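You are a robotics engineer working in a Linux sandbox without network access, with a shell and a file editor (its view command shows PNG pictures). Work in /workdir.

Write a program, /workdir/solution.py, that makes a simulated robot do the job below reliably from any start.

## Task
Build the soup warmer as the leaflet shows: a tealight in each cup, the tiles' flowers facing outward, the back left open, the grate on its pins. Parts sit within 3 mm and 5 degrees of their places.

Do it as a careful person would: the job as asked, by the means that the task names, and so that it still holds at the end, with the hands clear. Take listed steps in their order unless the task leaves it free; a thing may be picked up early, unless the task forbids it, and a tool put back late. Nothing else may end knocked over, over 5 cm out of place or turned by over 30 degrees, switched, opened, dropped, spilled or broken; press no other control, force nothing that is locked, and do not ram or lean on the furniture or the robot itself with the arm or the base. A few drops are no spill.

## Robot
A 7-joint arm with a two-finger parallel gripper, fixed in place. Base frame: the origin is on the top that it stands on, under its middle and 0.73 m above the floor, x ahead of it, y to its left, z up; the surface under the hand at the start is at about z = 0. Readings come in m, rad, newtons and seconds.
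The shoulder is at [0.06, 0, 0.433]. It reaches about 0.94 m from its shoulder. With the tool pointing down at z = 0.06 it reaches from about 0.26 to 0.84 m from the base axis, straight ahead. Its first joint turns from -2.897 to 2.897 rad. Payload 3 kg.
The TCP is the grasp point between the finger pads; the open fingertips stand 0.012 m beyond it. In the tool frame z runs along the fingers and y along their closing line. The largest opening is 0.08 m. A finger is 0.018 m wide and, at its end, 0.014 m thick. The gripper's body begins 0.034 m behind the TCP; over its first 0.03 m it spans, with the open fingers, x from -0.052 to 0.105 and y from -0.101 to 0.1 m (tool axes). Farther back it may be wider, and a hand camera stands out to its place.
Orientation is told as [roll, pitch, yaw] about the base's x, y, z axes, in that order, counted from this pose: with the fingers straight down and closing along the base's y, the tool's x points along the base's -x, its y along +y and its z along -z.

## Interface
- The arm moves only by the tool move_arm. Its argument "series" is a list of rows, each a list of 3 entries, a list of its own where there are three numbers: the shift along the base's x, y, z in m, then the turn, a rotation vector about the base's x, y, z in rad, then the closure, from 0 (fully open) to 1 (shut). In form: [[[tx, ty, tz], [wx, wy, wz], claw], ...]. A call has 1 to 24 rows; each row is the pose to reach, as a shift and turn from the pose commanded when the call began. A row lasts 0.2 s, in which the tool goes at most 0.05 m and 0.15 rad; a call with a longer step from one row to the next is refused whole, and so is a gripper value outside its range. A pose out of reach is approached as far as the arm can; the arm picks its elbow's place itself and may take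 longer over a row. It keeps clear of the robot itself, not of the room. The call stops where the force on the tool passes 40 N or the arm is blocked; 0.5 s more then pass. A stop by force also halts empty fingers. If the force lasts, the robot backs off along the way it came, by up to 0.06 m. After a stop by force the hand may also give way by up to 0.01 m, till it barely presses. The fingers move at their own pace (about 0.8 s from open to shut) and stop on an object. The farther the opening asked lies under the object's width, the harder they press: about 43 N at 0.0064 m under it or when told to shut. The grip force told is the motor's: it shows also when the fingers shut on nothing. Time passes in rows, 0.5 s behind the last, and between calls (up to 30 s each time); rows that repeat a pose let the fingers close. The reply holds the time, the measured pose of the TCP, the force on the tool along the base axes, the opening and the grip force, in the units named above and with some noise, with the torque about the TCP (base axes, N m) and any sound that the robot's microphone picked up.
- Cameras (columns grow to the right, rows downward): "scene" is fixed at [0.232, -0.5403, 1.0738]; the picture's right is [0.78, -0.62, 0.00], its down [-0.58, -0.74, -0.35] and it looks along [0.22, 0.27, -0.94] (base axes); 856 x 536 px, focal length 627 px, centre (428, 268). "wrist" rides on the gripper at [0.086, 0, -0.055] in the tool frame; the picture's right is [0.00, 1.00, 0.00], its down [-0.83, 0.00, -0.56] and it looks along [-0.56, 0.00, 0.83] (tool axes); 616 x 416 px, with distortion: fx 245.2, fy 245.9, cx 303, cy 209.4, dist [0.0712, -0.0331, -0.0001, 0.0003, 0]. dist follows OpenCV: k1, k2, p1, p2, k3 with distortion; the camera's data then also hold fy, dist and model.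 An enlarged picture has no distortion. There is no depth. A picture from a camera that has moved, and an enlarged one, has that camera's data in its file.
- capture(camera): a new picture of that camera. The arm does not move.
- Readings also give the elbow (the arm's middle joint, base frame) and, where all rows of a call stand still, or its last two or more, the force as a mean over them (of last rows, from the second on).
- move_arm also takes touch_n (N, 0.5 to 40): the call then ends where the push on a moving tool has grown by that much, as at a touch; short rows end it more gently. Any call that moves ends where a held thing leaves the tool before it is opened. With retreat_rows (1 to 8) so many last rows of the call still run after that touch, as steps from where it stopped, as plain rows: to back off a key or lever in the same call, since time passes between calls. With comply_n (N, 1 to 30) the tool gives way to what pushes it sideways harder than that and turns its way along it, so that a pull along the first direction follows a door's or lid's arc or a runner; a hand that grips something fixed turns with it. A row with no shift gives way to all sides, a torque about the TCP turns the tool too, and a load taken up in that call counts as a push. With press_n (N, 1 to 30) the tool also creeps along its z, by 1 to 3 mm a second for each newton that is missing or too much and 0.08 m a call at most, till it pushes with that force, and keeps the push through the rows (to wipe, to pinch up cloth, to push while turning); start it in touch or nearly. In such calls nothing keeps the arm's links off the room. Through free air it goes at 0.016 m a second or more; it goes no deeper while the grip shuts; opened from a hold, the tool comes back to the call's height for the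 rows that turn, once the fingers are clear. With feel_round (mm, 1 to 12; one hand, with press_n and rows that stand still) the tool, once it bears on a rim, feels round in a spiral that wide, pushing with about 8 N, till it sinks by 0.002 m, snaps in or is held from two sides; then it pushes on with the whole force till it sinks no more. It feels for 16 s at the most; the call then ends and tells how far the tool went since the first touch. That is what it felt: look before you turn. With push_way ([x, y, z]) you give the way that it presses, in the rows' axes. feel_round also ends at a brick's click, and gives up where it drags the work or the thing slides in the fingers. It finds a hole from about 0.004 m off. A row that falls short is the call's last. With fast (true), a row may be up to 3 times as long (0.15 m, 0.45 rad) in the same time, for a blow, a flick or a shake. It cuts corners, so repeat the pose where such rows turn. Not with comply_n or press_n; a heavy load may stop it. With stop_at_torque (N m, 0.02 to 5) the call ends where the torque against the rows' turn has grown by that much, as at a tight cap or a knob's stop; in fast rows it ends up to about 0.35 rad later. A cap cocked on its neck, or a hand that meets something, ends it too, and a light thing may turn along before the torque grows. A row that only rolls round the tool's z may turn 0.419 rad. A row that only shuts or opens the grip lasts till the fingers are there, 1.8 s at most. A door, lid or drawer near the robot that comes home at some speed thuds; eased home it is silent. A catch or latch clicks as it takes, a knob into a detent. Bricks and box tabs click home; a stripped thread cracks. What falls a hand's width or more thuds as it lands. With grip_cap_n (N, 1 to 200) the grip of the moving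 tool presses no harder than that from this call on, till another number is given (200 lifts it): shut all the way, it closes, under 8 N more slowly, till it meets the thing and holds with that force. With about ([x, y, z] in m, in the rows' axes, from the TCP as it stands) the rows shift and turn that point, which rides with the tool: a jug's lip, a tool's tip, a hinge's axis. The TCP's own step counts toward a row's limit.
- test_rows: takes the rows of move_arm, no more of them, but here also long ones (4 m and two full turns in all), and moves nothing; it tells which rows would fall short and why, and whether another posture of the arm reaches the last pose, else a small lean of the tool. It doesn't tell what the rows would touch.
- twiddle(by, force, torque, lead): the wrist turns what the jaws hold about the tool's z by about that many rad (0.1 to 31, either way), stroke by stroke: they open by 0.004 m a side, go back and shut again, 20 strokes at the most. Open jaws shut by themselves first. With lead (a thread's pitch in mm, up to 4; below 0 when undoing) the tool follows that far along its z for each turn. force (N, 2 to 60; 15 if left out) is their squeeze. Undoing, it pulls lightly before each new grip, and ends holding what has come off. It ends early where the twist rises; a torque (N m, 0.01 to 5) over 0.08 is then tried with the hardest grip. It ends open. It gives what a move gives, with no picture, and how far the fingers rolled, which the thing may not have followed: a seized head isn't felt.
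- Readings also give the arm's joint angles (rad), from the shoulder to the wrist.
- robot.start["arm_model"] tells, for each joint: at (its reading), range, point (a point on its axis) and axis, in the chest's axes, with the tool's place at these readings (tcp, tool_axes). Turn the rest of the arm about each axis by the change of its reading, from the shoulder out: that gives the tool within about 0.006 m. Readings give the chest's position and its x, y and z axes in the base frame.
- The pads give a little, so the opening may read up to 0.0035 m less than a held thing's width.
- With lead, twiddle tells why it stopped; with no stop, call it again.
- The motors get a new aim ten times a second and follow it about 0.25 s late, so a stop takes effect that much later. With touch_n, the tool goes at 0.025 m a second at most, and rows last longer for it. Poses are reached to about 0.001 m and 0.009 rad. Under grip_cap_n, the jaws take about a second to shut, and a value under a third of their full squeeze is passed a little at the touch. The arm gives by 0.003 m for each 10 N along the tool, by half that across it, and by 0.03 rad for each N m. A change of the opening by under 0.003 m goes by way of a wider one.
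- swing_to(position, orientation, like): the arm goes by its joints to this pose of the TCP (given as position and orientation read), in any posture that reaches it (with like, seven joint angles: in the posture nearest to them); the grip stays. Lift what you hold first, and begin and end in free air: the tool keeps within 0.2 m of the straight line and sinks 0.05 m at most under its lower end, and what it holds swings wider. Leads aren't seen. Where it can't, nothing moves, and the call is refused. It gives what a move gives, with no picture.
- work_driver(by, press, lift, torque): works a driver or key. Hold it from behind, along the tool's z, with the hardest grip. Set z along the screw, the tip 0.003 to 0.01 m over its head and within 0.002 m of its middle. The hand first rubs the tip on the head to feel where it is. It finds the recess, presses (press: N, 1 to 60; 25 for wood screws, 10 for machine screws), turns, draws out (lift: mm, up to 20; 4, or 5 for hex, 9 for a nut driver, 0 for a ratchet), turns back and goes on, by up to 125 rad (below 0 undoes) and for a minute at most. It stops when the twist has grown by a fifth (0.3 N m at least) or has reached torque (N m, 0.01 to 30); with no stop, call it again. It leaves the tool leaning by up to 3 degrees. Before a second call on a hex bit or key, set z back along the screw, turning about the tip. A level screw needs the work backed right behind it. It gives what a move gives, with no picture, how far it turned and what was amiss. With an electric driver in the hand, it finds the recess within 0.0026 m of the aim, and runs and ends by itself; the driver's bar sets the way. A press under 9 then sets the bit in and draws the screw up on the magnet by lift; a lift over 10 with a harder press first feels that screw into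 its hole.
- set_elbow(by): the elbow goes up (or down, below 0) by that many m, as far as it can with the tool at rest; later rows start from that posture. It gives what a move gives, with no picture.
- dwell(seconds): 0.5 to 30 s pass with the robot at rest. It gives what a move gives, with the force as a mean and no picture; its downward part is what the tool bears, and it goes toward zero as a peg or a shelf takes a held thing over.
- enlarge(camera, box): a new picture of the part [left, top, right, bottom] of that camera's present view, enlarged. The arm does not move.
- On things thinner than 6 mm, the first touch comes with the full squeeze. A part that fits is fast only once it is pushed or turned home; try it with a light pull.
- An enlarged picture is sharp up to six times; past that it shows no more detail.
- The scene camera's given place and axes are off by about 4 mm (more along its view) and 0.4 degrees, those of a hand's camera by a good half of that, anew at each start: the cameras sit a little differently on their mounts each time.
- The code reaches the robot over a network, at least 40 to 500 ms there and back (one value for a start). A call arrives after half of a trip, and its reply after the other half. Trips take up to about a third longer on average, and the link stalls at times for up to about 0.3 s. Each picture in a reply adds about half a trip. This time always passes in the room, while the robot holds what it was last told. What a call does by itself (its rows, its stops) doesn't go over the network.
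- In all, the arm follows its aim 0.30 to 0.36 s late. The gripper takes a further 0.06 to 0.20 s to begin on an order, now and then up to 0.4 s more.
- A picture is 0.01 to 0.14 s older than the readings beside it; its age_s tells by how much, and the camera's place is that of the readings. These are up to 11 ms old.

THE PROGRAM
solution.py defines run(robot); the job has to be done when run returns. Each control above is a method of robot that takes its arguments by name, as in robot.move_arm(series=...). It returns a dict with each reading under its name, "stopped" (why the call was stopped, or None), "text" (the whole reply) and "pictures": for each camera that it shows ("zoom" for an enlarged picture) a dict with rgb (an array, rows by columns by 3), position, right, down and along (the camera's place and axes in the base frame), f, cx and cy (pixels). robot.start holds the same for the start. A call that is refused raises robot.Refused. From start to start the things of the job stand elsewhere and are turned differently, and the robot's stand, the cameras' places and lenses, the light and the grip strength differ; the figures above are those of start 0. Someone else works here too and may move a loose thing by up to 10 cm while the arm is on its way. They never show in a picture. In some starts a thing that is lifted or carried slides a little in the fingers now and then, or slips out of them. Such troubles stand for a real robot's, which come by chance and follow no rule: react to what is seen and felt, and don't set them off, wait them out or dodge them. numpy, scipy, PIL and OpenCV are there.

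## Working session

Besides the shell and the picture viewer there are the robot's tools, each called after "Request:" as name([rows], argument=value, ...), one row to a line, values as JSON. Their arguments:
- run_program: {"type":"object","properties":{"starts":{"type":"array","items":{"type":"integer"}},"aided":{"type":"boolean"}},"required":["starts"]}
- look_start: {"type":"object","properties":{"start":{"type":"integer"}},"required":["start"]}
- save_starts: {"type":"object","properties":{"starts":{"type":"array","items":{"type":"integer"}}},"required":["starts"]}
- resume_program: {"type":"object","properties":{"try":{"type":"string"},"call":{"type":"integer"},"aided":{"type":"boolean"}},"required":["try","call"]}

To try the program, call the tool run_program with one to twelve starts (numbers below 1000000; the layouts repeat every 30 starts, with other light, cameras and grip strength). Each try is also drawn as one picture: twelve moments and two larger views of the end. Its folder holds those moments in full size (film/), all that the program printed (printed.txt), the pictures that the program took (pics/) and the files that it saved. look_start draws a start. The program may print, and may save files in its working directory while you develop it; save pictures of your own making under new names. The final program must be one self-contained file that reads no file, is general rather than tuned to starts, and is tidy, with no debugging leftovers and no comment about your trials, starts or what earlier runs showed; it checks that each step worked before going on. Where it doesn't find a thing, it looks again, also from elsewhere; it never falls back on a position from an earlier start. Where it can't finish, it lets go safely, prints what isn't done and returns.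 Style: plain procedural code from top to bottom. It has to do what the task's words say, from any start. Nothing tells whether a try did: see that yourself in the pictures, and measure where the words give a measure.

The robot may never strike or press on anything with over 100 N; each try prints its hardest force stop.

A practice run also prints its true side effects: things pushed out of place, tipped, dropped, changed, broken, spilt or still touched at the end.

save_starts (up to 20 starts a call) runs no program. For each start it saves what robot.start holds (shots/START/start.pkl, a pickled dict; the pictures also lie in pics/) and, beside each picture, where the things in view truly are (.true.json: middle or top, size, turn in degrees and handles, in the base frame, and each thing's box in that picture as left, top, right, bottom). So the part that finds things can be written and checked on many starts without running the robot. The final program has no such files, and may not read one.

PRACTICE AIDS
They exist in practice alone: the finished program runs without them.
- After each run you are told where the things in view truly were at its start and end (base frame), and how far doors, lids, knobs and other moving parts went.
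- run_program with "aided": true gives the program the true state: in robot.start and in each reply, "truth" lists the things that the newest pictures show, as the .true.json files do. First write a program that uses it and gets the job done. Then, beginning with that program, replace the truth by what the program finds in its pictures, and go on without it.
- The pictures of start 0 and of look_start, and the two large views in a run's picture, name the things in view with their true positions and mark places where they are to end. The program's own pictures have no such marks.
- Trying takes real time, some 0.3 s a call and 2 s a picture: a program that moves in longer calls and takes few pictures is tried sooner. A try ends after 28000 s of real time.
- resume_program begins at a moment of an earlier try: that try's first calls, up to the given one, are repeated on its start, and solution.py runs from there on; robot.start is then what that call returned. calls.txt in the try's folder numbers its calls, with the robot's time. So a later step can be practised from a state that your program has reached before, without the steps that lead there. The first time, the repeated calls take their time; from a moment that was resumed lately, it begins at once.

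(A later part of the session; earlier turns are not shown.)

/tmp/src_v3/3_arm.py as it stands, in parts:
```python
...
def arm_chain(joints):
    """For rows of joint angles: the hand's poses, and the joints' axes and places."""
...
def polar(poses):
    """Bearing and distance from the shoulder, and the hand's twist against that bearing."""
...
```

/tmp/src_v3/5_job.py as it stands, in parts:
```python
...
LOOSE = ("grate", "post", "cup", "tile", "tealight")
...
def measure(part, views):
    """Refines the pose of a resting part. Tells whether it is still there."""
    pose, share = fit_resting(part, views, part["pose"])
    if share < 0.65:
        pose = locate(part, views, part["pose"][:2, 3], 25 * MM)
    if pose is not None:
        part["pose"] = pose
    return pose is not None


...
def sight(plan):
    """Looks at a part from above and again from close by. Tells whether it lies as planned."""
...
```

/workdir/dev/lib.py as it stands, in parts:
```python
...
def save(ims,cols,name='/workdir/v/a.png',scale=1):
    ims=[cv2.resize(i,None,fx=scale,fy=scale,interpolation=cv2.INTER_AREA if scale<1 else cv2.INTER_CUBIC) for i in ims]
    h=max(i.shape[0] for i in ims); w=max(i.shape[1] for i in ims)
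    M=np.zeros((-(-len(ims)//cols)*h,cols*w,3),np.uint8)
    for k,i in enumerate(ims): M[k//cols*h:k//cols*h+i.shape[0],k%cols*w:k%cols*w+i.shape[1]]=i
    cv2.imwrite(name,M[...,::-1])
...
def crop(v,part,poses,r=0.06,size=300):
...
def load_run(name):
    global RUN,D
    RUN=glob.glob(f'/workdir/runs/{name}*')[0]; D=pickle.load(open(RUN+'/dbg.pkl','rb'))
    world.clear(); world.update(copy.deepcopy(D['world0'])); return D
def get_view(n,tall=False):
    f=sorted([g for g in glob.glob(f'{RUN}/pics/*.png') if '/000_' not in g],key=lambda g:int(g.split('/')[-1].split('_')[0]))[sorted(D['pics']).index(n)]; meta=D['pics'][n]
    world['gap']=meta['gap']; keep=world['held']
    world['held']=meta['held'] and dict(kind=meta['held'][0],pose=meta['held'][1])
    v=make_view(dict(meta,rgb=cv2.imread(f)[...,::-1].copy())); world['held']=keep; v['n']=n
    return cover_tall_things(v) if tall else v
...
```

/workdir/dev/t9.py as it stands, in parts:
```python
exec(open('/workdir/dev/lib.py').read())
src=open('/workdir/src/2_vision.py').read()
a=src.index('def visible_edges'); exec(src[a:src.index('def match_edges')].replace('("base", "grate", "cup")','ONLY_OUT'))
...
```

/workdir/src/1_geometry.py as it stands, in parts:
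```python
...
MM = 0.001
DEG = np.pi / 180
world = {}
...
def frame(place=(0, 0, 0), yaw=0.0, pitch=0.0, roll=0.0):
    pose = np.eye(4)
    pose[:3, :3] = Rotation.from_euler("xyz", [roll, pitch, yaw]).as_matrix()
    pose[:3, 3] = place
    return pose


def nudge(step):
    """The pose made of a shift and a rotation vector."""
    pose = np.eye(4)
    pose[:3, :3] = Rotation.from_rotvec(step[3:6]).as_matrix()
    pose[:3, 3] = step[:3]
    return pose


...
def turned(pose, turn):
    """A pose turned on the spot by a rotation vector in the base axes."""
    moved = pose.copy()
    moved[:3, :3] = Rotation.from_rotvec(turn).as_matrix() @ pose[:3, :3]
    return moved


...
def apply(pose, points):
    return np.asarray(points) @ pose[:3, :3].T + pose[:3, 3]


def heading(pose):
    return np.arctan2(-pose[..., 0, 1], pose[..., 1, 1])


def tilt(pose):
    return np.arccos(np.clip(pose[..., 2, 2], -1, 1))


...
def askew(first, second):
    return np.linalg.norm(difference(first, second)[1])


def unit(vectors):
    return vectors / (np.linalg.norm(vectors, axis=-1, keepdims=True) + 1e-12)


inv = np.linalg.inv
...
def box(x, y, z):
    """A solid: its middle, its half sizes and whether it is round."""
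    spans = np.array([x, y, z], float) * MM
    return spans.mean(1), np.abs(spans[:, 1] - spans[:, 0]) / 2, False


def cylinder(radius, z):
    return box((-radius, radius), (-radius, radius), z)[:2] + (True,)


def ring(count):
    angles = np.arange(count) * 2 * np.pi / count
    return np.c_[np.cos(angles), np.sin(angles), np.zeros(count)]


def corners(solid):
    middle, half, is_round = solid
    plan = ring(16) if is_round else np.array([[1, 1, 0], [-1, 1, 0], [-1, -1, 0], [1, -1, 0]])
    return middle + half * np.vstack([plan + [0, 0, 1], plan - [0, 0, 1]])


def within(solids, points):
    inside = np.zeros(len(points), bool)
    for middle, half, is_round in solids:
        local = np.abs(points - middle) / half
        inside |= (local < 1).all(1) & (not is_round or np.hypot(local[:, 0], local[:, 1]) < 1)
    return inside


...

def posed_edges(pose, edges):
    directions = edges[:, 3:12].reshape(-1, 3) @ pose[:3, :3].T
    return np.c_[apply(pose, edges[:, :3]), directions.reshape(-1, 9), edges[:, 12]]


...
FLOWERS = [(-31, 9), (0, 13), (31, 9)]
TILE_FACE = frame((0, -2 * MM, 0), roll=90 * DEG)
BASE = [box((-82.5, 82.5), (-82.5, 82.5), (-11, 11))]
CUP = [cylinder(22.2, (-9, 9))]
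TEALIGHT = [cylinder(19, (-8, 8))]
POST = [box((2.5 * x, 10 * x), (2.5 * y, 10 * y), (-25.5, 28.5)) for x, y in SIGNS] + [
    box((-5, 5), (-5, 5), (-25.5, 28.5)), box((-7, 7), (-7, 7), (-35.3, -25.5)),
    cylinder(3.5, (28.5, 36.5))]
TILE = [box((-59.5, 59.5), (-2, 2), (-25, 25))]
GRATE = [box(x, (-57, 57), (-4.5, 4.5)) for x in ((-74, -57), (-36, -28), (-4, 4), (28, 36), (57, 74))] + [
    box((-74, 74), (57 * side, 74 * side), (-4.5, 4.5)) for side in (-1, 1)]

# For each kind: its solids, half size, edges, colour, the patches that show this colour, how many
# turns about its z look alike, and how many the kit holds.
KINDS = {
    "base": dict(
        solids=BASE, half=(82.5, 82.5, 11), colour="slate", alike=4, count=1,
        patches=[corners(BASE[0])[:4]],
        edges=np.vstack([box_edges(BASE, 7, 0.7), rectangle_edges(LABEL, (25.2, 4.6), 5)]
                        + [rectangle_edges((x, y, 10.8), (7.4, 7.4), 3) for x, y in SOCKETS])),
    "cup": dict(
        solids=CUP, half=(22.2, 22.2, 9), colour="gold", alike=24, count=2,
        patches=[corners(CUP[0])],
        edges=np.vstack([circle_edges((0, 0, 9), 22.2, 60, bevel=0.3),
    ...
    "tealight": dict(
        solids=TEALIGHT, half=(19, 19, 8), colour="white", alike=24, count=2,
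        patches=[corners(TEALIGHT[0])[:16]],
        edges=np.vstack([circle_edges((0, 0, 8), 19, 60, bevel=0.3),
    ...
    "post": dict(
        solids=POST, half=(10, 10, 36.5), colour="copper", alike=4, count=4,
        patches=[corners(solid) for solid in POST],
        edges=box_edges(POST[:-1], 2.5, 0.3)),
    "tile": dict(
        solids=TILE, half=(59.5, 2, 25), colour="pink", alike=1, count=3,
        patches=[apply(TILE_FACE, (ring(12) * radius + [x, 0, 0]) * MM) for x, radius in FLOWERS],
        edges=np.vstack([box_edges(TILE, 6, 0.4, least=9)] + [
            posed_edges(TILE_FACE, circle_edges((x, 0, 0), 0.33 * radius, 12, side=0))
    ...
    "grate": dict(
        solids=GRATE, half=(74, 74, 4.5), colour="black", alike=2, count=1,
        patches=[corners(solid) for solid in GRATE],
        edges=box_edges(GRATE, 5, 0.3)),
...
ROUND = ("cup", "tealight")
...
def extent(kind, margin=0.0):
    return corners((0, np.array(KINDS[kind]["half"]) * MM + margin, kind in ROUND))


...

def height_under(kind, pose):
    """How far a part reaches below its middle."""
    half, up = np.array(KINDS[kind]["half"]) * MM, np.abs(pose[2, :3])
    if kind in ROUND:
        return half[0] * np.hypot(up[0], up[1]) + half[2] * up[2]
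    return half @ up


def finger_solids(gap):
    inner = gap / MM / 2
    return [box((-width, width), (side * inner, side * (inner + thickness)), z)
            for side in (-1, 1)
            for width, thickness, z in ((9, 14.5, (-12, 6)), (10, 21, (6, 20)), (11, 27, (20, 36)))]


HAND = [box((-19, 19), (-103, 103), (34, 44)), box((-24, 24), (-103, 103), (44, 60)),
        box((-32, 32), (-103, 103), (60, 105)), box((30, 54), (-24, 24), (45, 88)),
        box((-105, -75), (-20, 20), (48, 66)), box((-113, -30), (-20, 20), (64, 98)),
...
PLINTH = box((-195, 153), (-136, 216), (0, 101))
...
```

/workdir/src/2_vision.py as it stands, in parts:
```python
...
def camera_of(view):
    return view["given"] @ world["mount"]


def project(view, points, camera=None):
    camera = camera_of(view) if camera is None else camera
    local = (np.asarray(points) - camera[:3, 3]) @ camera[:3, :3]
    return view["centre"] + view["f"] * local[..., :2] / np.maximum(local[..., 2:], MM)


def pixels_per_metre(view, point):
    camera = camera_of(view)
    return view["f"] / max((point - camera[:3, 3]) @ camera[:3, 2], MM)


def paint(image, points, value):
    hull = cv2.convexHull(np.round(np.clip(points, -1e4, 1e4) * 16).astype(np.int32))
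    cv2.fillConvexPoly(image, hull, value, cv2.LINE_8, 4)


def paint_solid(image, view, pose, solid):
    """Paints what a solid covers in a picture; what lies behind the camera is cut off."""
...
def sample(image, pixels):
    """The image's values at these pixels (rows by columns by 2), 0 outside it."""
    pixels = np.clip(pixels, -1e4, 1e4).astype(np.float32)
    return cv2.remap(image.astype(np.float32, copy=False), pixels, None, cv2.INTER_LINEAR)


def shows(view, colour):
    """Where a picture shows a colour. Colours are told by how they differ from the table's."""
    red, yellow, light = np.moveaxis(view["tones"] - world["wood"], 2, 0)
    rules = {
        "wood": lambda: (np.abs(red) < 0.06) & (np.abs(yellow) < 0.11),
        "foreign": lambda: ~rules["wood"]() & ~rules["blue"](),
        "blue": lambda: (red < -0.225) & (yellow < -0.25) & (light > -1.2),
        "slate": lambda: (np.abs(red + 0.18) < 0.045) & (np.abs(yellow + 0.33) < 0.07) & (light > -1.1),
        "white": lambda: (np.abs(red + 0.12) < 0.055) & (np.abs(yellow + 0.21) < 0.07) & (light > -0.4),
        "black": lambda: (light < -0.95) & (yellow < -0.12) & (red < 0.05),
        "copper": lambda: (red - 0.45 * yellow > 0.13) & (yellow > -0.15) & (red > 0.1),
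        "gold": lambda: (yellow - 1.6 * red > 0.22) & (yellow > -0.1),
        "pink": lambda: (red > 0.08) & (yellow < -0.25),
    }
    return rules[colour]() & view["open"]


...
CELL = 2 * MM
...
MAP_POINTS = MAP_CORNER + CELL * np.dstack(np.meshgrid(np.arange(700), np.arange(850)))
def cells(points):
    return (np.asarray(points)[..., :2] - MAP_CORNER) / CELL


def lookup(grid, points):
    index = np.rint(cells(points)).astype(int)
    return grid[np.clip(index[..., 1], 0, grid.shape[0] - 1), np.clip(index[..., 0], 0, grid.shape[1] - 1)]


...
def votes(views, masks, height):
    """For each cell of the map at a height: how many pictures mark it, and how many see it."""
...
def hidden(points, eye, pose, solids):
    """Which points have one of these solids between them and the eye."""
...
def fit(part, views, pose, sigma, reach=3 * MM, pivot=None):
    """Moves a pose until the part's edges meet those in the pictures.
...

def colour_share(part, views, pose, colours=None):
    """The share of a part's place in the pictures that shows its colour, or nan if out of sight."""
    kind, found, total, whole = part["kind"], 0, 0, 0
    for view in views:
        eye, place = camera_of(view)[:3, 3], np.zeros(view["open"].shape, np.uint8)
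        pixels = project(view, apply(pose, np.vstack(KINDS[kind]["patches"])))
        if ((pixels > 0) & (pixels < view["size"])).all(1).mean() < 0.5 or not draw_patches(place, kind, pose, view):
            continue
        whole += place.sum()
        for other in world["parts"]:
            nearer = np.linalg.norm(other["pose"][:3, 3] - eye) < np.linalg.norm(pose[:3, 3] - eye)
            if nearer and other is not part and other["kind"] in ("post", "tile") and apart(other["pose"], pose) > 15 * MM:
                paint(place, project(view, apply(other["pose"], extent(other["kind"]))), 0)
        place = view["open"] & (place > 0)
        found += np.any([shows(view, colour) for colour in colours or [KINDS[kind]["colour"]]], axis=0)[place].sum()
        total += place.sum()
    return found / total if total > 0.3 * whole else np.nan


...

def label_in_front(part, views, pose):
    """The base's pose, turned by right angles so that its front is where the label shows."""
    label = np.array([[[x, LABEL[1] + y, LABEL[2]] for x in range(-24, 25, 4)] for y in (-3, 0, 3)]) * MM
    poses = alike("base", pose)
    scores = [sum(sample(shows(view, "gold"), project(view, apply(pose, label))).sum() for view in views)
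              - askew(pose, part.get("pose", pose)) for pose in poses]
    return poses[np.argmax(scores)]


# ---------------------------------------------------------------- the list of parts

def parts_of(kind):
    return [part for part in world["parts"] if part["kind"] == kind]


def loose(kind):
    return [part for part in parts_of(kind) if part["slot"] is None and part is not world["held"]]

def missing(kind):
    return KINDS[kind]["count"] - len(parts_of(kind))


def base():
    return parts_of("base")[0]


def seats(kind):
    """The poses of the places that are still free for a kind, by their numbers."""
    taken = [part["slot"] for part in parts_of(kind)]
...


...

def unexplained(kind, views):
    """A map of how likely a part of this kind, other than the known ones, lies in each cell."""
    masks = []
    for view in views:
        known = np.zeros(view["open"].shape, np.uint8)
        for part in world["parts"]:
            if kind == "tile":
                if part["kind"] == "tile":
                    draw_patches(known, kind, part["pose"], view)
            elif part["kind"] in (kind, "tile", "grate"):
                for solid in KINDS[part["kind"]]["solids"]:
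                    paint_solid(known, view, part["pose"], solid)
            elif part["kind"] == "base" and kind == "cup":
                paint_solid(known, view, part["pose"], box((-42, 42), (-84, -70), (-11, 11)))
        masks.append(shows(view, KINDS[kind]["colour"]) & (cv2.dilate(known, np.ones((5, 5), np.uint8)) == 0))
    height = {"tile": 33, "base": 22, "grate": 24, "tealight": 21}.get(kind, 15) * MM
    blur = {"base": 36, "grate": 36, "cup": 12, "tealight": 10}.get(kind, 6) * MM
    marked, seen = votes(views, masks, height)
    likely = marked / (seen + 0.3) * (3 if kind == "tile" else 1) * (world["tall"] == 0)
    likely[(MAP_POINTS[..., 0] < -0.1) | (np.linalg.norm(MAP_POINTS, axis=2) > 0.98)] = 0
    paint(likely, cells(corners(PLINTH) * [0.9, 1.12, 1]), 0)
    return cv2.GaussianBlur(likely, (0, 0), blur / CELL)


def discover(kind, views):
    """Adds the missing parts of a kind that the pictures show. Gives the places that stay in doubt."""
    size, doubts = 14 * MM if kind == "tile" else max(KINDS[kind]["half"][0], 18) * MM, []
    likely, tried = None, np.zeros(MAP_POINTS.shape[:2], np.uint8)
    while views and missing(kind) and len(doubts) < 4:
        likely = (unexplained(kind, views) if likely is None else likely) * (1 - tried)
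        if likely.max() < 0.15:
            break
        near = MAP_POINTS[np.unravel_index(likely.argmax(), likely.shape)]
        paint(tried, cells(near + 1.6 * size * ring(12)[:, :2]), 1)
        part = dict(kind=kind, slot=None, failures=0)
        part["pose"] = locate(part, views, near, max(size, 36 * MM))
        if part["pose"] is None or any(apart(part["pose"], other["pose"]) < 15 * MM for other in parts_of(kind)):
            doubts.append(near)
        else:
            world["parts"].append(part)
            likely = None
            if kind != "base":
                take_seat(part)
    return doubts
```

View /workdir/v/a.png

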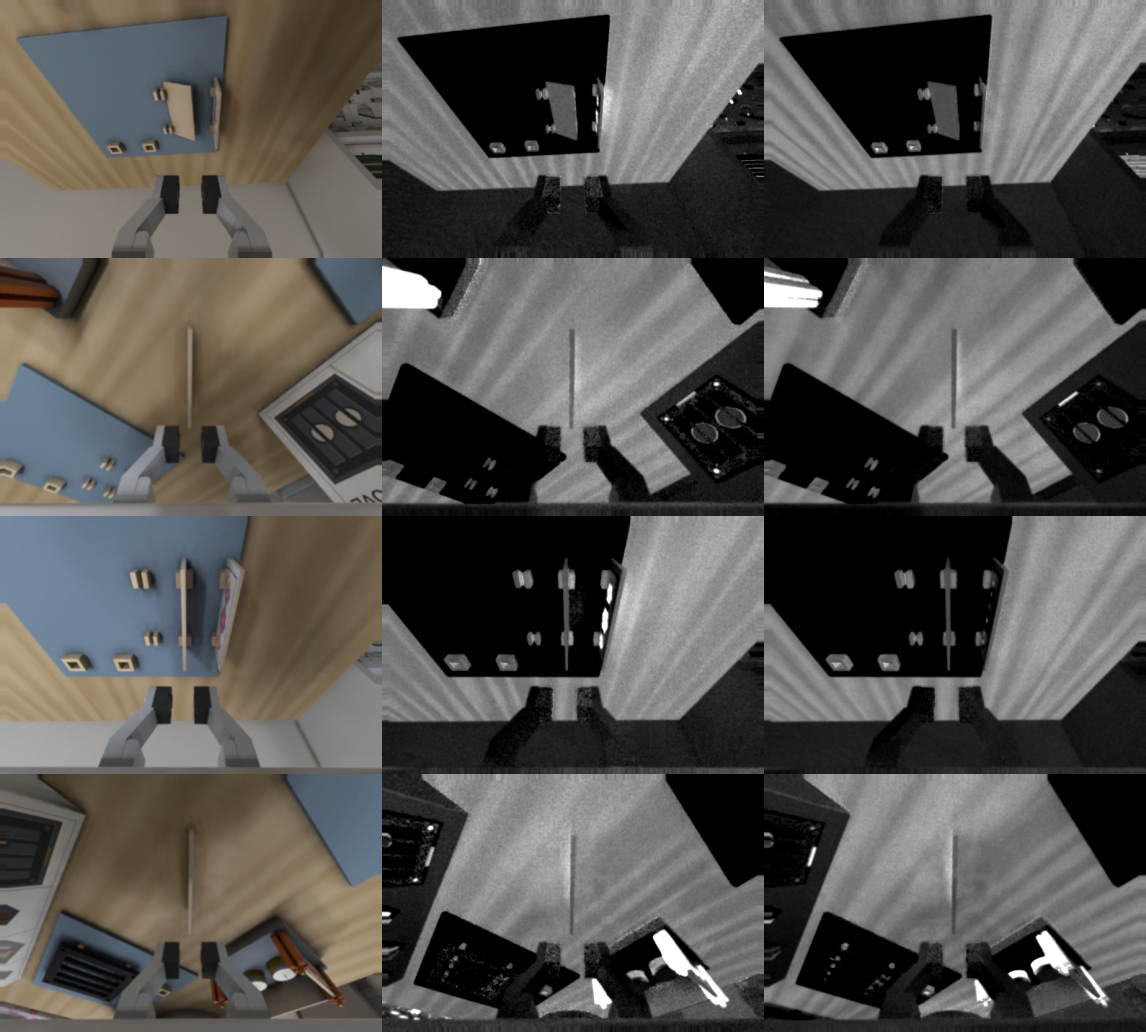

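```bash
cd /workdir && sed -i 's/box_edges(TILE, 6, 0.4, least=9)/box_edges([box((-59.5, 59.5), (-2.1, 2.1), (-25, 25))], 6, 0.4, least=9)/' src/1_geometry.py && cat > /tmp/a.py <<'E'
exec(open('/workdir/dev/lib.py').read())
np.set_printoptions(precision=2)
load_run('012_start40')
def solve(poses, joints, rest_pose, pull):
    low, high = world["arm"]["range"].T + np.outer([0.4, -0.08], np.arange(7) == 3)
    for count in range(36):
        hands, axes, points = arm_chain(joints)
        turn = Rotation.from_matrix(poses[:, :3, :3] @ hands[:, :3, :3].transpose(0, 2, 1)).as_rotvec()
        miss = np.c_[poses[:, :3, 3] - hands[:, :3, 3], 0.3 * turn]
        slopes = np.dstack([np.cross(axes, hands[:, None, :3, 3] - points), 0.3 * axes])
        drift = pull*(rest_pose-joints) * (count < 24)
        rest = miss - (slopes * drift[..., None]).sum(1)
        damped = slopes.transpose(0, 2, 1) @ slopes + 4e-4 * np.eye(6)
        step = (slopes @ np.linalg.solve(damped, rest[..., None]))[..., 0] + drift
        step /= np.maximum(1, np.abs(step).max(1, keepdims=True) / 0.4)
        joints = np.clip(joints + step, low, high)
    return joints,np.linalg.norm(miss,axis=1)*1000
for z in (63,130,160):
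  for yaw in (-136.4,43.6):
    P=frame((.293,-.1255,z*MM),yaw*DEG)[None]
    b,_,tw=polar(P)
    for q5 in (0,0.6,1.0,-0.6,-1.0):
        j=np.array([[b[0]-q5,0.4,q5,2.4,q5,0.7,-tw[0]]]); 
        J,m=solve(P,j,np.array([0,0,0,0,q5,0,0]),np.array([0,0,0,0,.5,0,0]))
        e=arm_chain(J)[2][0]
        print(z,yaw,q5,J[0],m,'elbow',np.round(e[3]*1000),'wrist',np.round(e[5]*1000))
# joint angles seen near the robot in real runs
for run in ('012_start38','012_start40','012_start54','012_start47'):
    load_run(run); Q=np.array([r['joint angles'] for n,k,r in D['moves']]); i=Q[:,3].argmax(); print(run,Q[i],np.array(D['moves'][i][2]['position'])*1000,(Q[:,3]>2.9).sum())
E
python3 /tmp/a.py
```

```text
63 -136.4 0 [-0.49  0.56 -0.    2.95 -0.   -0.36  1.89] [0.] elbow [ 268. -112.  658.] wrist [216. -84. 270.]
63 -136.4 0.6 [-0.79  0.6   0.4   2.91  0.6  -0.4   1.36] [0.] elbow [ 253. -149.  650.] wrist [247. -51. 270.]
63 -136.4 1.0 [-1.03  0.72  0.66  2.84  0.97 -0.51  0.97] [0.] elbow [ 235. -195.  628.] wrist [279. -39. 270.]
63 -136.4 -0.6 [-0.38  0.56 -0.15  2.95 -0.23 -0.37  2.08] [0.73] elbow [ 275. -101.  657.] wrist [209. -99. 270.]
63 -136.4 -1.0 [-0.38  0.56 -0.15  2.95 -0.23 -0.37  2.08] [1.42] elbow [ 275. -100.  657.] wrist [ 209. -100.  270.]
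63 43.6 0 [-0.49  0.56 -0.    2.95 -0.   -0.37 -1.26] [0.] elbow [ 268. -112.  658.] wrist [215. -84. 270.]
63 43.6 0.6 [-0.79  0.6   0.4   2.91  0.6  -0.4  -1.78] [0.] elbow [ 253. -149.  650.] wrist [247. -51. 270.]
63 43.6 1.0 [-1.03  0.72  0.66  2.84  0.97 -0.51 -2.17] [0.] elbow [ 235. -195.  627.] wrist [279. -39. 270.]
63 43.6 -0.6 [-0.2   0.6  -0.4   2.91 -0.6  -0.4  -0.73] [0.] elbow [291. -79. 650.] wrist [ 205. -128.  270.]
63 43.6 -1.0 [ 0.05  0.72 -0.66  2.84 -0.97 -0.51 -0.34] [0.] elbow [320. -39. 627.] wrist [ 213. -162.  270.]
130 -136.4 0 [-0.49  0.16 -0.    2.96  0.   -0.1   1.89] [84.88] elbow [176. -63. 732.] wrist [ 257. -106.  350.]
130 -136.4 0.6 [-0.64  0.2   0.34  2.96  0.69 -0.1   1.39] [51.97] elbow [188. -61. 727.] wrist [273. -61. 344.]
130 -136.4 1.0 [-0.61  0.23  0.38  2.96  1.04 -0.1   1.11] [14.08] elbow [198. -58. 723.] wrist [275. -44. 338.]
130 -136.4 -0.6 [-0.4   0.17 -0.17  2.96 -0.28 -0.1   2.08] [78.97] elbow [177. -66. 731.] wrist [ 246. -124.  349.]
130 -136.4 -1.0 [-0.4   0.17 -0.18  2.96 -0.29 -0.1   2.08] [78.88] elbow [177. -65. 731.] wrist [ 246. -124.  349.]
130 43.6 0 [-0.49  0.16 -0.    2.96  0.   -0.1  -1.26] [85.31] elbow [176. -63. 732.] wrist [ 257. -106.  350.]
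130 43.6 0.6 [-0.64  0.2   0.34  2.96  0.69 -0.1  -1.75] [52.31] elbow [188. -61. 727.] wrist [273. -61. 344.]
130 43.6 1.0 [-0.61  0.23  0.38  2.96  1.04 -0.1  -2.03] [14.33] elbow [198. -58. 723.] wrist [275. -43. 339.]
130 43.6 -0.6 [-0.35  0.2  -0.34  2.96 -0.69 -0.11 -0.76] [52.36] elbow [182. -73. 727.] wrist [ 228. -144.  344.]
130 43.6 -1.0 [-0.38  0.23 -0.38  2.96 -1.04 -0.1  -0.48] [14.38] elbow [185. -83. 723.] wrist [ 214. -155.  339.]
160 -136.4 0 [-0.5  -0.05  0.    2.96 -0.    0.07  1.89] [117.94] elbow [118. -31. 753.] wrist [ 268. -112.  399.]
160 -136.4 0.6 [-1.29 -0.04  0.97  2.96  0.51  0.07  1.55] [99.55] elbow [135. -13. 751.] wrist [282. -76. 392.]
160 -136.4 1.0 [-2.09 -0.15  1.93  2.96  1.1   0.16  1.13] [40.23] elbow [165.  29. 741.] wrist [287. -44. 375.]
160 -136.4 -0.6 [-0.03 -0.04 -0.59  2.96 -0.39  0.07  2.08] [107.33] elbow [114. -48. 752.] wrist [ 252. -137.  395.]
160 -136.4 -1.0 [ 0.39 -0.03 -1.04  2.96 -0.49  0.07  2.08] [104.56] elbow [117. -54. 750.] wrist [ 247. -142.  390.]
160 43.6 0 [-0.5  -0.05  0.    2.96 -0.    0.07 -1.26] [118.45] elbow [118. -31. 753.] wrist [ 268. -112.  399.]
160 43.6 0.6 [-1.29 -0.04  0.97  2.96  0.51  0.07 -1.59] [99.79] elbow [134. -13. 751.] wrist [283. -76. 393.]
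160 43.6 1.0 [-2.08 -0.15  1.92  2.96  1.11  0.16 -2.02] [40.53] elbow [165.  29. 741.] wrist [287. -44. 375.]
160 43.6 -0.6 [ 0.3  -0.04 -0.96  2.96 -0.51  0.07 -0.92] [99.85] elbow [112. -55. 751.] wrist [ 246. -144.  393.]
160 43.6 -1.0 [ 1.1  -0.15 -1.93  2.96 -1.11  0.16 -0.49] [40.61] elbow [  94. -103.  741.] wrist [ 222. -165.  375.]
012_start38 [ 0.17  0.01  0.27  2.95  0.36  0.86 -3.04] [211.7 111.  171.6] 3
012_start40 [-0.57  0.27  0.05  2.98  0.13  0.33 -0.  ] [228.5 -93.9 100.5] 8
012_start54 [ 0.48  0.12  0.03  2.98 -0.03  0.46 -3.13] [247.2 103.8 131.9] 7
012_start47 [ 0.09 -0.21  0.22  3.02  0.42  0.88  0.16] [232.   86.3 200.2] 13
```

```bash
cd /workdir && cat > /tmp/a.py <<'E'
exec(open('/workdir/dev/lib.py').read())
np.set_printoptions(precision=3)
import collections
for run in ['012_start%d'%n for n in (31,38,40,43,46,47,49,54)]:
    load_run(run); A=collections.defaultdict(list)
    tiles=[p for p in world['parts'] if p['kind']=='tile']; teas=parts_of('tealight')
    for n in sorted(D['pics'])[:40]:
        v=get_view(n); t=v['tones']-world['wood']; eye=camera_of(v)[:3,3]
        if v['f']>260: continue
        tr=[x for x in D['tr'][n] or []]
        def grab(name,pose,pts,own):
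            P=apply(pose,np.array(pts)*MM); ok=np.ones(len(P),bool)
            for o in world['parts']:
                if o is not own and o['kind']!='base': ok&=~hidden(P,eye,o['pose'],[(0,np.array(KINDS[o['kind']]['half'])*MM+3*MM,False)])
            px=project(v,P)[None]; ok&=sample(v['open'],px)[0]==1
            A[name]+=list(sample(t,px)[0][ok])
        for p in tiles:
            f=unit(eye-p['pose'][:3,3])@p['pose'][:3,1]
            if f>0.35: grab('back',p['pose'],[[x,2,z] for x in range(-45,46,10) for z in (0,8,15)],p)
            if f<-0.35: grab('face',p['pose'],[[x,-2,z] for x in (-44,-20,20,44) for z in (13,15)],p)
        for p in teas:
            if not any('tealight' in x['name'] and np.linalg.norm(x['centre']-p['pose'][:3,3])<4*MM for x in tr): continue
            d=unit((eye-p['pose'][:3,3])*[1,1,0]); 
            if unit(eye-p['pose'][:3,3])[2]<0.8: grab('side',frame(p['pose'][:3,3]),[d*19+[0,0,z] for z in (-2,0,2)],p)
            grab('top',frame(p['pose'][:3,3]),ring(8)*11+[0,0,8],p)
        g=MAP_POINTS[::6,::6].reshape(-1,2); g=g[(g[:,0]>.3)&(g[:,0]<.8)&(abs(g[:,1])<.35)]; px=project(v,np.c_[g,0*g[:,0]])[None]
        w=sample(t,px)[0][(sample(v['open'],px)[0]==1)]; A['wood']+=list(w[(abs(w[:,0])<.08)&(abs(w[:,1])<.15)])
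    print(run,end=' ')
    for k in ('back','face','side','wood'):
        a=np.array(A[k])
        if len(a): q=np.percentile(a,[10,90],axis=0); print('%s r%.2f..%.2f y%.2f..%.2f l%.1f..%.1f |'%(k,*q.T.ravel()),end=' ')
    print()
E
python3 /tmp/a.py
```

```text
012_start31 face r-0.13..-0.04 y-0.23..-0.20 l-0.3..0.2 | side r-0.29..-0.22 y-0.36..-0.31 l-0.7..-0.5 | wood r-0.03..0.03 y-0.08..0.04 l-0.6..0.2 | 
012_start38 face r-0.14..-0.04 y-0.25..-0.22 l-0.2..0.2 | side r-0.29..-0.24 y-0.37..-0.33 l-0.8..-0.4 | wood r-0.02..0.02 y-0.04..0.04 l-0.5..0.1 | 
012_start40 face r-0.14..-0.03 y-0.25..-0.21 l-0.1..0.2 | side r-0.29..-0.00 y-0.37..0.01 l-0.7..-0.2 | wood r-0.02..0.02 y-0.04..0.04 l-0.4..0.2 | 
012_start43 face r-0.15..-0.11 y-0.24..-0.20 l-0.3..0.1 | wood r-0.03..0.02 y-0.08..0.03 l-0.4..0.2 | 
012_start46 face r-0.14..-0.05 y-0.25..-0.20 l-0.2..0.2 | side r-0.28..-0.20 y-0.36..-0.29 l-0.7..-0.4 | wood r-0.03..0.03 y-0.08..0.05 l-0.6..0.1 | 
012_start47 back r-0.06..-0.03 y-0.12..-0.09 l-0.6..-0.4 | face r-0.14..-0.04 y-0.25..-0.21 l-0.3..0.1 | wood r-0.03..0.02 y-0.06..0.03 l-0.4..0.2 | 
012_start49 face r-0.13..-0.03 y-0.24..-0.19 l-0.2..0.1 | side r-0.29..-0.24 y-0.36..-0.32 l-0.8..-0.4 | wood r-0.02..0.01 y-0.05..0.03 l-0.3..0.2 | 
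012_start54 face r-0.13..-0.07 y-0.24..-0.19 l-0.3..0.1 | side r-0.28..-0.21 y-0.37..-0.32 l-0.8..-0.4 | wood r-0.03..0.02 y-0.05..0.03 l-0.3..0.2 | 
```

```bash
cd /workdir && python3 - <<'E'
p='src/1_geometry.py'; s=open(p).read()
s=s.replace('''def posed_edges(pose, edges):''','''def skin(solids, spacing):
    """Samples of a body's surface: rows of point and outward normal, as long as the area it stands for."""
    rows = []
    for middle, half, is_round in solids:
        counts = np.ceil(2 * half / MM / spacing).astype(int)
        for normal in np.vstack([np.eye(3), -np.eye(3)]):
            steps = [[side] if side else (2 * np.arange(count) + 1) / count - 1
                     for side, count in zip(normal, counts)]
            grid = np.stack(np.meshgrid(*steps), -1).reshape(-1, 3)
            normals = np.tile(normal * 4 * half[normal == 0].prod() / len(grid), (len(grid), 1))
            if is_round and not normal[2]:
                grid[:, :2] = unit(grid[:, :2])
                normals = grid * [1, 1, 0] * np.linalg.norm(normals[0]) * np.pi / 4
            points = middle + half * grid
            outer = ~within(solids, points + 0.1 * MM * unit(normals))
            outer &= within(solids, points - 0.1 * MM * unit(normals))
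            rows.append(np.c_[points, normals][outer])
    return np.vstack(rows)


def top_of(samples):
    return samples[samples[:, 5] > 0]


def tile_skin():
    """A tile is beige but for its face, which is white with pink flowers."""
    samples = skin(TILE, 5.6)
    face = samples[:, 4] < 0
    bloom = within([cylinder(radius, (-1, 1)) for radius in [0]][:0] + [
        ((x * MM, 0, 0), np.array([radius, radius, 1]) * MM, True) for x, radius in FLOWERS],
        apply(inv(TILE_FACE), samples[:, :3]))
    return dict(pink=samples[face & bloom] * [1, 1, 1, 2, 2, 2], glaze=samples[face & ~bloom], beige=samples[~face])


def posed_edges(pose, edges):''')
s=s.replace('''    bloom = within([cylinder(radius, (-1, 1)) for radius in [0]][:0] + [
        ((x * MM, 0, 0), np.array([radius, radius, 1]) * MM, True) for x, radius in FLOWERS],
        apply(inv(TILE_FACE), samples[:, :3]))
    return dict(pink=samples[face & bloom] * [1, 1, 1, 2, 2, 2], glaze=samples[face & ~bloom], beige=samples[~face])
''','''    bloom = np.any([np.hypot(samples[:, 0] / MM - x, samples[:, 2] / MM) < radius for x, radius in FLOWERS], 0)
    return dict(pink=samples[face & bloom] * [1, 1, 1, 3, 3, 3], glaze=samples[face & ~bloom],
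                beige=samples[~face])
''')
s=s.replace('''# For each kind: its solids, half size, edges, colour, the patches that show this colour, how many
# turns about its z look alike, and how many the kit holds.''','''# For each kind: its solids, half size, how many turns about its z look alike, how many the kit
# holds, its skin by colours, and its edges.''')
s=s.replace('''colour="slate", alike=4, count=1,
        patches=[corners(BASE[0])[:4]],''','''alike=4, count=1,
        skin=dict(slate=top_of(skin(BASE, 9))),''')
s=s.replace('''colour="gold", alike=24, count=2,
        patches=[corners(CUP[0])],''','''alike=24, count=2,
        skin=dict(gold=skin(CUP, 4.5)),''')
s=s.replace('''colour="white", alike=24, count=2,
        patches=[corners(TEALIGHT[0])[:16]],''','''alike=24, count=2,
        skin=dict(white=top_of(skin(TEALIGHT, 3))),''')
s=s.replace('''colour="copper", alike=4, count=4,
        patches=[corners(solid) for solid in POST],''','''alike=4, count=4,
        skin=dict(copper=skin([box((-10, 10), (-10, 10), (-25.5, 28.5))] + POST[-2:], 4.5)),''')
s=s.replace('''colour="pink", alike=1, count=3,
        patches=[apply(TILE_FACE, (ring(12) * radius + [x, 0, 0]) * MM) for x, radius in FLOWERS],''','''alike=1, count=3,
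        skin=tile_skin(),''')
s=s.replace('''colour="black", alike=2, count=1,
        patches=[corners(solid) for solid in GRATE],''','''alike=2, count=1,
        skin=dict(black=skin(GRATE, 9)),''')
s=s.replace('''def height_under(kind, pose):
    """How far a part reaches below its middle."""
    half, up = np.array(KINDS[kind]["half"]) * MM, np.abs(pose[2, :3])
    if kind in ROUND:
        return half[0] * np.hypot(up[0], up[1]) + half[2] * up[2]
    return half @ up
''','''def height_under(kind, pose):
    """How far a part reaches below its middle."""
    half, up = np.array(KINDS[kind]["half"]) * MM, np.abs(pose[..., 2, :3])
    if kind in ROUND:
        return half[0] * np.hypot(up[..., 0], up[..., 1]) + half[2] * up[..., 2]
    return up @ half


def levelled(kind, pose):
    """The nearest pose in which a part rests squarely on one of its sides."""
    up = pose[2, :3]
    side = np.eye(3)[np.abs(up).argmax()] * np.sign(up)
    if kind in ROUND and not side[2]:
        side = unit(up * [1, 1, 0])
    axis = pose[:3, :3] @ np.cross(side, up)
    return turned(pose, unit(axis) * np.arcsin(np.linalg.norm(axis)))
''')
s=s.replace('''def nudge(step):
    """The pose made of a shift and a rotation vector."""
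    pose = np.eye(4)
    pose[:3, :3] = Rotation.from_rotvec(step[3:6]).as_matrix()
    pose[:3, 3] = step[:3]
    return pose
''','''def nudge(step):
    """The pose made of a shift and a rotation vector; rows of them give as many poses."""
    pose = np.tile(np.eye(4), (*step.shape[:-1], 1, 1))
    pose[..., :3, :3] = Rotation.from_rotvec(step[..., 3:6]).as_matrix()
    pose[..., :3, 3] = step[..., :3]
    return pose
''')
open(p,'w').write(s)

p='src/2_vision.py'; s=open(p).read()
s=s.replace('''        "pink": lambda: (red > 0.08) & (yellow < -0.25),
''','''        "pink": lambda: (red > 0.08) & (yellow < -0.25),
        "glaze": lambda: (red > -0.17) & (np.abs(yellow + 0.24) < 0.08) & (light > -0.7),
        "beige": lambda: (np.abs(red + 0.045) < 0.04) & (np.abs(yellow + 0.115) < 0.045),
''')
a=s.index("def colour_share("); b=s.index("def label_in_front")
s=s[:a]+'''def colour_maps(part, views, place, colours=None):
    """For each picture and each colour of a part: where it shows near a place, and where it could."""
    kind, maps = part["kind"], []
    for view in views:
        eye, covered = camera_of(view)[:3, 3], np.zeros(view["open"].shape, np.uint8)
        for other in world["parts"]:
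            nearer = np.linalg.norm(other["pose"][:3, 3] - eye) < np.linalg.norm(place - eye)
            if other is not part and (other["kind"] == kind or nearer and other["kind"] in ("post", "tile")):
                paint(covered, project(view, apply(other["pose"], extent(other["kind"]))), 1)
        clear = view["open"] & (covered == 0)
        blur = np.clip(1.2 * MM * pixels_per_metre(view, place), 0.5, 12)
        for colour, samples in KINDS[kind]["skin"].items():
            shown = np.any([shows(view, name) for name in colours or [colour]], axis=0) & clear
            layers = cv2.GaussianBlur(np.dstack([shown, clear]).astype(np.float32), (0, 0), blur)
            maps.append((view, np.linalg.norm(place - eye), samples.astype(np.float32), layers))
    return maps


def coverage(maps, poses):
    """For each pose, the areas of the part's skin that show its colour, are in sight, and face a camera."""
    areas = np.zeros((3, len(poses)))
    for view, distance, samples, layers in maps:
        local = (inv(camera_of(view)) @ poses)[:, :3].astype(np.float32)
        points = local[:, :, :3] @ samples[:, :3].T + local[:, :, 3:]
        pixels = points[:, :2] * (view["f"] / np.maximum(points[:, 2:], MM))
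        found = sample(layers, pixels.transpose(0, 2, 1) + view["centre"].astype(np.float32))
        away = local[:, None, :, 3] / np.linalg.norm(local[:, None, :, 3], axis=2, keepdims=True) ** 3
        facing = np.maximum(-(away @ local[:, :, :3])[:, 0] @ samples[:, 3:].T, 0) * distance ** 2
        areas += [(facing * found[..., 0]).sum(1), (facing * found[..., 1]).sum(1), facing.sum(1)]
    return areas


def agreement(maps, poses):
    shown, in_sight, _ = coverage(maps, poses)
    return 2 * shown - in_sight


def colour_share(part, views, pose, colours=None):
    """The share of a part's place in the pictures that shows its colour, or nan if out of sight."""
    shown, in_sight, facing = coverage(colour_maps(part, views, pose[:3, 3], colours), pose[None])[:, 0]
    return shown / in_sight if in_sight > 0.4 * facing / len(views) else np.nan


def search(kind, maps, poses, spread):
    """Of these poses and others that stray from the best by less and less, the one that agrees best."""
    for shrink in 0.75 ** np.arange(12 if spread[3] else 6):
        poses[:, 2, 3] = np.maximum(poses[:, 2, 3], height_under(kind, poses) - MM)
        best = poses[np.argsort(-agreement(maps, poses))[:40 if spread[3] else 20]]
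        steps = world["chance"].normal(size=(len(best) * 25, 6)) * spread * shrink
        poses = np.repeat(best, 25, axis=0)
        poses[:, :3, :3] = nudge(steps)[:, :3, :3] @ poses[:, :3, :3]
        poses[:, :3, 3] += steps[:, :3]
        poses[::25] = best
    return best[0]


def scattered(kind, turns, near, radius, count):
    """Poses with these turns, strewn about a place and set down on the table, a mat or the base."""
    poses = np.array(turns)[world["chance"].integers(len(turns), size=count)]
    offsets = unit(world["chance"].normal(size=(count, 2))) * np.sqrt(world["chance"].random((count, 1)))
    poses[:, :2, 3] = near[:2] + radius * offsets
    ground = lookup(world["ground"], poses[:, :3, 3])
    for part in parts_of("base") if kind != "base" else ():
        ground[within(BASE, apply(inv(part["pose"]), poses[:, :3, 3]) * [1, 1, 0])] = 22 * MM
    poses[:, 2, 3] = ground + height_under(kind, poses) + (8 * MM * (ground > 0) if kind == "grate" else 0)
    return poses


def usual_turns(kind):
    turns = [frame(yaw=yaw * DEG) for yaw in range(0, 360 // KINDS[kind]["alike"], 3)]
    if kind == "post":
        turns += [frame(yaw=yaw * DEG, pitch=90 * DEG) for yaw in range(0, 360, 3)]
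    return turns[:1] if kind in ROUND else turns


def is_level(kind, pose):
    return askew(levelled(kind, pose), pose) < 3.5 * DEG


def fit_resting(part, views, pose, reach=3 * MM):
    """Fits a part that rests on something. Gives its pose and how well edges and colours agree."""
    kind = part["kind"]
    if is_level(kind, pose):
        pose, lean = levelled(kind, pose), 0.05 * DEG if kind == "base" else 0.5 * DEG
    else:
        lean = 3 * DEG
    rise = 0.05 * MM if kind == "base" else 2 * MM if len(views) > 1 else 0.7 * MM
    pose, share = fit(part, views, pose, [reach, reach, rise, lean, lean, 5 * DEG], reach)
    return pose, share + np.nan_to_num(colour_share(part, views, pose))


def locate(part, views, near, radius):
    """Finds a part near a place, be it standing, lying or leaning. Gives its pose, or None."""
    kind, place = part["kind"], np.array([near[0], near[1], 20 * MM])
    maps = colour_maps(part, views, place)
    turns = usual_turns(kind)
    starts = scattered(kind, turns, near, radius, min(500 * len(turns), 6000))
    if "pose" in part:
        starts[::2] = part["pose"]
    stray = [4 * MM, 4 * MM, 2 * MM * (len(views) > 1), 0, 0, 4 * DEG]
    guesses = [search(kind, maps, starts, stray)]
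    if kind == "base":
        pose = label_in_front(part, views, fit_resting(part, views, guesses[0], 8 * MM)[0])
        pose, merit = fit_resting(part, views, pose)
        return pose if merit > 0.9 else None
    guesses += [pose for pose in seats(kind).values() if np.linalg.norm(pose[:2, 3] - near[:2]) < radius]
    results = [fit_resting(part, views, pose) for guess in guesses for pose in ends_swapped(kind, guess)]
    if max(merit for _, merit in results) < 1.7 and 1 < len(views) < 5:
        turns = nudge(np.c_[np.zeros((3000, 3)), Rotation.random(3000, world["chance"]).as_rotvec()])
        starts = np.vstack([scattered(kind, turns, near, radius, 9000), guesses[0][None]])
        guess = search(kind, maps, starts, [5 * MM] * 3 + [12 * DEG] * 3)
        results += [(pose, merit - 0.05) for pose, merit in
                    (fit_resting(part, views, pose) for pose in ends_swapped(kind, guess))]
    pose, merit = max(results, key=lambda result: result[1])
    return pose if merit > 1.25 else None


def ends_swapped(kind, pose):
    """A pose, and for a fallen post also the one that points the other way."""
    return [pose, pose @ frame(pitch=np.pi)] if kind == "post" and tilt(pose) > 0.5 else [pose]


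'''+s[b:]
a=s.index("def unexplained("); b=s.index("def discover")
s=s[:a]+'''def unexplained(kind, colour, views):
    """A map of how likely a part of this kind, other than the known ones, shows a colour in each cell."""
    masks = []
    for view in views:
        known = np.zeros(view["open"].shape, np.uint8)
        for part in world["parts"]:
            if part["kind"] in (kind, "tile", "grate"):
                for solid in KINDS[part["kind"]]["solids"]:
                    paint_solid(known, view, part["pose"], solid)
            elif part["kind"] == "base" and kind == "cup":
                paint_solid(known, view, part["pose"], box((-42, 42), (-84, -70), (-11, 11)))
        masks.append(shows(view, colour) & (cv2.dilate(known, np.ones((5, 5), np.uint8)) == 0))
    height, blur, gain, floor = CLUES[colour]
    marked, seen = votes(views, masks, height * MM)
    likely = marked / (seen + 0.3) * (world["tall"] == 0)
    if colour == "beige":
        likely *= world["holders"] == 0
    likely[(MAP_POINTS[..., 0] < -0.1) | (np.linalg.norm(MAP_POINTS, axis=2) > 0.98)] = 0
    paint(likely, cells(corners(PLINTH) * [0.9, 1.12, 1]), 0)
    return gain * (cv2.GaussianBlur(likely, (0, 0), blur * MM / CELL) - floor)


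'''+s[b:]
s=s.replace('''        likely = (unexplained(kind, views) if likely is None else likely) * (1 - tried)
''','''        if likely is None:
            likely = np.max([unexplained(kind, colour, views) for colour in KINDS[kind]["skin"] if colour in CLUES], 0)
        likely *= 1 - tried
''')
s=s.replace('''# ---------------------------------------------------------------- the list of parts
''','''# ---------------------------------------------------------------- the list of parts

# The colours that give a part away: at what height and how widely they show (mm), how much they
# count, and how much of them may show on other things.
CLUES = dict(slate=(22, 36, 1, 0), black=(24, 36, 1, 0), gold=(15, 12, 1, 0), white=(21, 10, 1, 0),
             copper=(15, 6, 1, 0), pink=(28, 6, 3, 0), beige=(12, 12, 1, 0.4))

''')
open(p,'w').write(s)

p='src/5_job.py'; s=open(p).read()
s=s.replace('''    pose, share = fit_resting(part, views, part["pose"])
    if share < 0.65:
''','''    pose, merit = fit_resting(part, views, part["pose"])
    if merit < 1.6:
''')
open(p,'w').write(s)
E
cat dev/tsurvey.py; python3 -c "
exec(open('/workdir/dev/lib.py').read())
for k,v in KINDS.items(): print(k,{c:len(s) for c,s in v['skin'].items()})
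P=frame(yaw=1,pitch=1.5,roll=.05); print(levelled('post',P)[2,:3],levelled('cup',P)[2,:3],levelled('tile',frame(yaw=2,roll=.1))[2,:3])"
```

```text
exec(open('/workdir/dev/lib.py').read())
def report(T):
    o=''
    for p in world['parts']:
        t=min([t for t in T if p['kind'] in t['name']],key=lambda t:np.linalg.norm(t['centre']-p['pose'][:3,3]))
        per=360 if p['kind']=='base' else 360/KINDS[p['kind']]['alike']
        e=np.round((p['pose'][:3,3]-t['centre'])*1000).astype(int)
        o+=' %s%d,%d,%d'%(p['kind'][:2],*e)+('' if per==15 else '/%d'%((heading(p['pose'])/DEG-t['yaw']+per/2)%per-per/2))+('L' if tilt(p['pose'])>1 else '')
    return o
def map_image():
    im=np.dstack([world['ground']*20000,world['holders']*12000,world['tall']*400]).astype(np.uint8)
    for p in world['parts']:
        for s in KINDS[p['kind']]['solids']: paint(im,cells(apply(p['pose'],corners(s))),(255,255,255))
    cv2.polylines(im,[cells(corners(PLINTH)[:4]).astype(np.int32)],True,(255,255,0),2)
    return cv2.resize(im[::-1],None,fx=.6,fy=.6,interpolation=cv2.INTER_AREA)
if __name__=='__main__':
  ims=[]
  for n in [int(a) for a in sys.argv[1:]] or (0,9,12,13,14,17,21,24):
    views,T=load_survey(n); t0=time.time()
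    learn_wood(views); map_mats(views)
    discover('base',views)
    b=parts_of('base')[0]
    b['pose'],s=fit(b,views,b['pose'],[5e-3,5e-3,2e-4,1e-3,1e-3,.1]+[.002]*3+[.005]*3,4e-3)
    map_mats(views); map_holders(views); map_tall_things(views); t1=time.time()
    views=[cover_tall_things(v) for v in views]
    for k in ('grate','post','cup','tile','tealight'): discover(k,views)
    print(n,len(world['parts']),'%.1f %.1fs'%(t1-t0,time.time()-t1),world['mount'][:3,3]*1000,'%.2f'%s,report(T))
    ims.append(map_image()); pickle.dump(world,open(f'/tmp/w{n}.pkl','wb'))
  save(ims,4)
base {'slate': 361}
cup {'gold': 320}
tealight {'white': 137}
post {'copper': 384}
tile {'pink': 34, 'glaze': 164, 'beige': 260}
grate {'black': 510}
[-1.  0.  0.] [-1.  0.  0.] [0. 0. 1.]
```

```bash
cd /workdir && cat > dev/tfind.py <<'E'
# redo the discovery on the survey pictures of recorded runs
exec(open('/workdir/dev/lib.py').read())
def err(p,T):
    ts=[t for t in T if p['kind'] in t['name']]
    t=min(ts,key=lambda t:np.linalg.norm(t['centre']-p['pose'][:3,3]))
    per=360 if p['kind']=='base' else 360/KINDS[p['kind']]['alike']
    if p['kind']=='tile' or t['tilt']>45: per=180
    e=(p['pose'][:3,3]-t['centre'])*1000; ey=0 if per==15 else (heading(p['pose'])/DEG-t['yaw']+per/2)%per-per/2
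    return e,ey,tilt(p['pose'])/DEG-t['tilt']
if __name__=='__main__':
  for run in sys.argv[1:]:
    load_run(run); world['parts']=[]; world['chance']=np.random.default_rng(0); t0=time.time()
    ns=sorted(D['pics'])[:7]; views=[get_view(n,tall=True) for n in ns]
    T=list({(t['name'],*np.round(np.array(t['centre'])*30)):t for n in ns for t in D['tr'][n] or []}.values())
    discover('base',views); o=''
    for k in LOOSE:
        d=discover(k,views)
        if missing(k): o+=' MISS %s %d %s'%(k,missing(k),np.round(np.array(d)*1000).astype(int).tolist())
    for p in world['parts']:
        e,ey,et=err(p,T)
        if np.linalg.norm(e)>3 or abs(ey)>2.5 or abs(et)>5: o+=' %s(%.0f %.0f %.0f y%.0f t%.0f)'%(p['kind'],*e,ey,et)
    print(run,len(world['parts']),'%.0fs'%(time.time()-t0),o)
E
(python3 dev/tfind.py 012_start{31,38,40,43} > /tmp/h0.txt 2>&1 & python3 dev/tfind.py 012_start{46,47,49,54} >/tmp/r0.txt 2>&1; wait); cat /tmp/h0.txt /tmp/r0.txt | cut -c1-400
```

```text
012_start31 13 38s  post(2 -0 -2 y90 t0) post(2 -1 -2 y-5 t0) cup(4 -1 -2 y0 t0) cup(3 -2 -2 y0 t0) tile(3 1 0 y-1 t0) tile(2 2 2 y-1 t0)
012_start38 13 37s  post(3 2 0 y-1 t0) post(1 2 2 y-7 t0) cup(4 -1 -2 y0 t0) cup(3 -0 -2 y0 t0) tile(0 3 3 y-0 t0) tile(2 2 -2 y0 t0) tile(2 2 3 y-0 t0)
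012_start40 13 39s  post(2 0 -2 y3 t0) post(-1 0 4 y-90 t-0) post(-2 -0 0 y-3 t0) cup(3 -1 -2 y0 t0)
012_start43 12 46s  MISS tile 1 [[760, 358], [786, 356], [724, 356], [744, 340]] base(-1 4 -1 y0 t0) grate(-2 2 -2 y1 t1) post(-1 2 -2 y-0 t0) post(-3 4 -1 y-6 t0) post(-4 4 2 y-7 t0) post(-2 1 1 y3 t0) cup(0 6 -3 y0 t0) cup(-1 5 2 y0 t0) tile(-3 5 -3 y-1 t0) tile(-2 5 -4 y-0 t0) tealight(-1 5 -4 y0 t0) tealight(-2 4 -1 y0 t0)
012_start46 12 48s  MISS tile 1 [[-94, 246], [752, -324], [726, -300], [122, -174]] post(1 -1 1 y-3 t0) post(1 1 3 y-0 t0) cup(2 -3 -1 y0 t0) cup(4 -3 -2 y0 t0) tile(-0 -0 4 y-0 t0)
012_start47 9 39s  MISS cup 1 [[646, 166]] MISS tile 3 [[654, 450], [658, 404], [622, 450], [624, 404]] base(-2 5 -1 y1 t0) grate(-3 1 -1 y1 t0) post(-1 1 2 y-90 t-0) post(-3 7 4 y-8 t0) post(-1 3 -2 y-4 t0) post(-2 7 -2 y31 t0) cup(3 6 -2 y0 t0) tealight(0 5 -2 y0 t0) tealight(1 5 -1 y0 t0)
012_start49 13 38s  post(-3 1 -1 y-89 t-0) post(-2 4 -1 y1 t0) post(-2 2 -1 y-4 t0) post(-1 5 -0 y2 t0) cup(-2 3 -0 y0 t0) tile(-4 5 -1 y2 t1) tile(-4 3 -0 y-1 t0) tile(-3 4 -0 y0 t0) tealight(-2 3 -2 y0 t0) tealight(-2 3 -2 y0 t0)
012_start54 13 36s  post(-0 0 -1 y90 t0) post(-2 1 -4 y1 t0) cup(1 1 -1 y0 t-14)
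```

```bash
cd /workdir && cat > /tmp/a.py <<'E'
exec(open('/workdir/dev/lib.py').read())
ims=[]
for run,near in (('012_start47',(.654,.404)),('012_start43',(.76,.358))):
    load_run(run); tiles=parts_of('tile'); world['parts']=[p for p in world['parts'] if p['kind']!='tile']+([] if '47' in run else [t for t in tiles if t['pose'][1,3]>.38]); world['chance']=np.random.default_rng(0)
    ns=sorted(D['pics'])[:7]; views=[get_view(n,tall=True) for n in ns]
    part=dict(kind='tile',slot=None); place=np.array([*near,.02]); maps=colour_maps(part,views,place)
    g=search('tile',maps,scattered('tile',usual_turns('tile'),place,.036,6000),[4*MM,4*MM,2*MM,0,0,4*DEG])
    pose,m=fit_resting(part,views,g); print(g[:3,3]*1000,heading(g)/DEG,m,colour_share(part,views,pose),[(t['pose'][:3,3]*1000,heading(t['pose'])/DEG) for t in tiles])
    k=0
    for v in views:
        c=project(v,place)
        if (c>0).all() and (c<v['size']).all() and k<3:
            k+=1; ims.append(crop(v,part,[pose],0.11,240))
            h=0.11*pixels_per_metre(v,pose[:3,3]); sc=240/(2*h); c=project(v,pose[:3,3]); M=np.array([[sc,0,120-sc*c[0]],[0,sc,120-sc*c[1]]])
            ims.append(cv2.warpAffine((np.dstack([shows(v,'pink'),shows(v,'beige'),shows(v,'glaze')])*200+55*v['open'][...,None]).astype(np.uint8),M,(240,240)))
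save(ims,6)
E
python3 /tmp/a.py
```

```text
[652.8 405.6  28.3] 0.4258316058276657 1.1205432157481532 0.6107939121269832 [(array([654.3, 443.9,  32.6]), np.float64(0.9389183461354818)), (array([654.7, 397.8,  32.9]), np.float64(0.9833653144681206)), (array([655.2, 351.2,  33.5]), np.float64(0.7426714434258662))]
[756.  359.4  27.5] -1.0979009816135614 1.2367498678864672 0.5824288802321462 [(array([751.7, 447.8,  29.7]), np.float64(-0.9184822206092836)), (array([752.3, 401.8,  29.9]), np.float64(-0.6825527601164529)), (array([753.9, 358.1,  31.2]), np.float64(10.75467048151575))]
```

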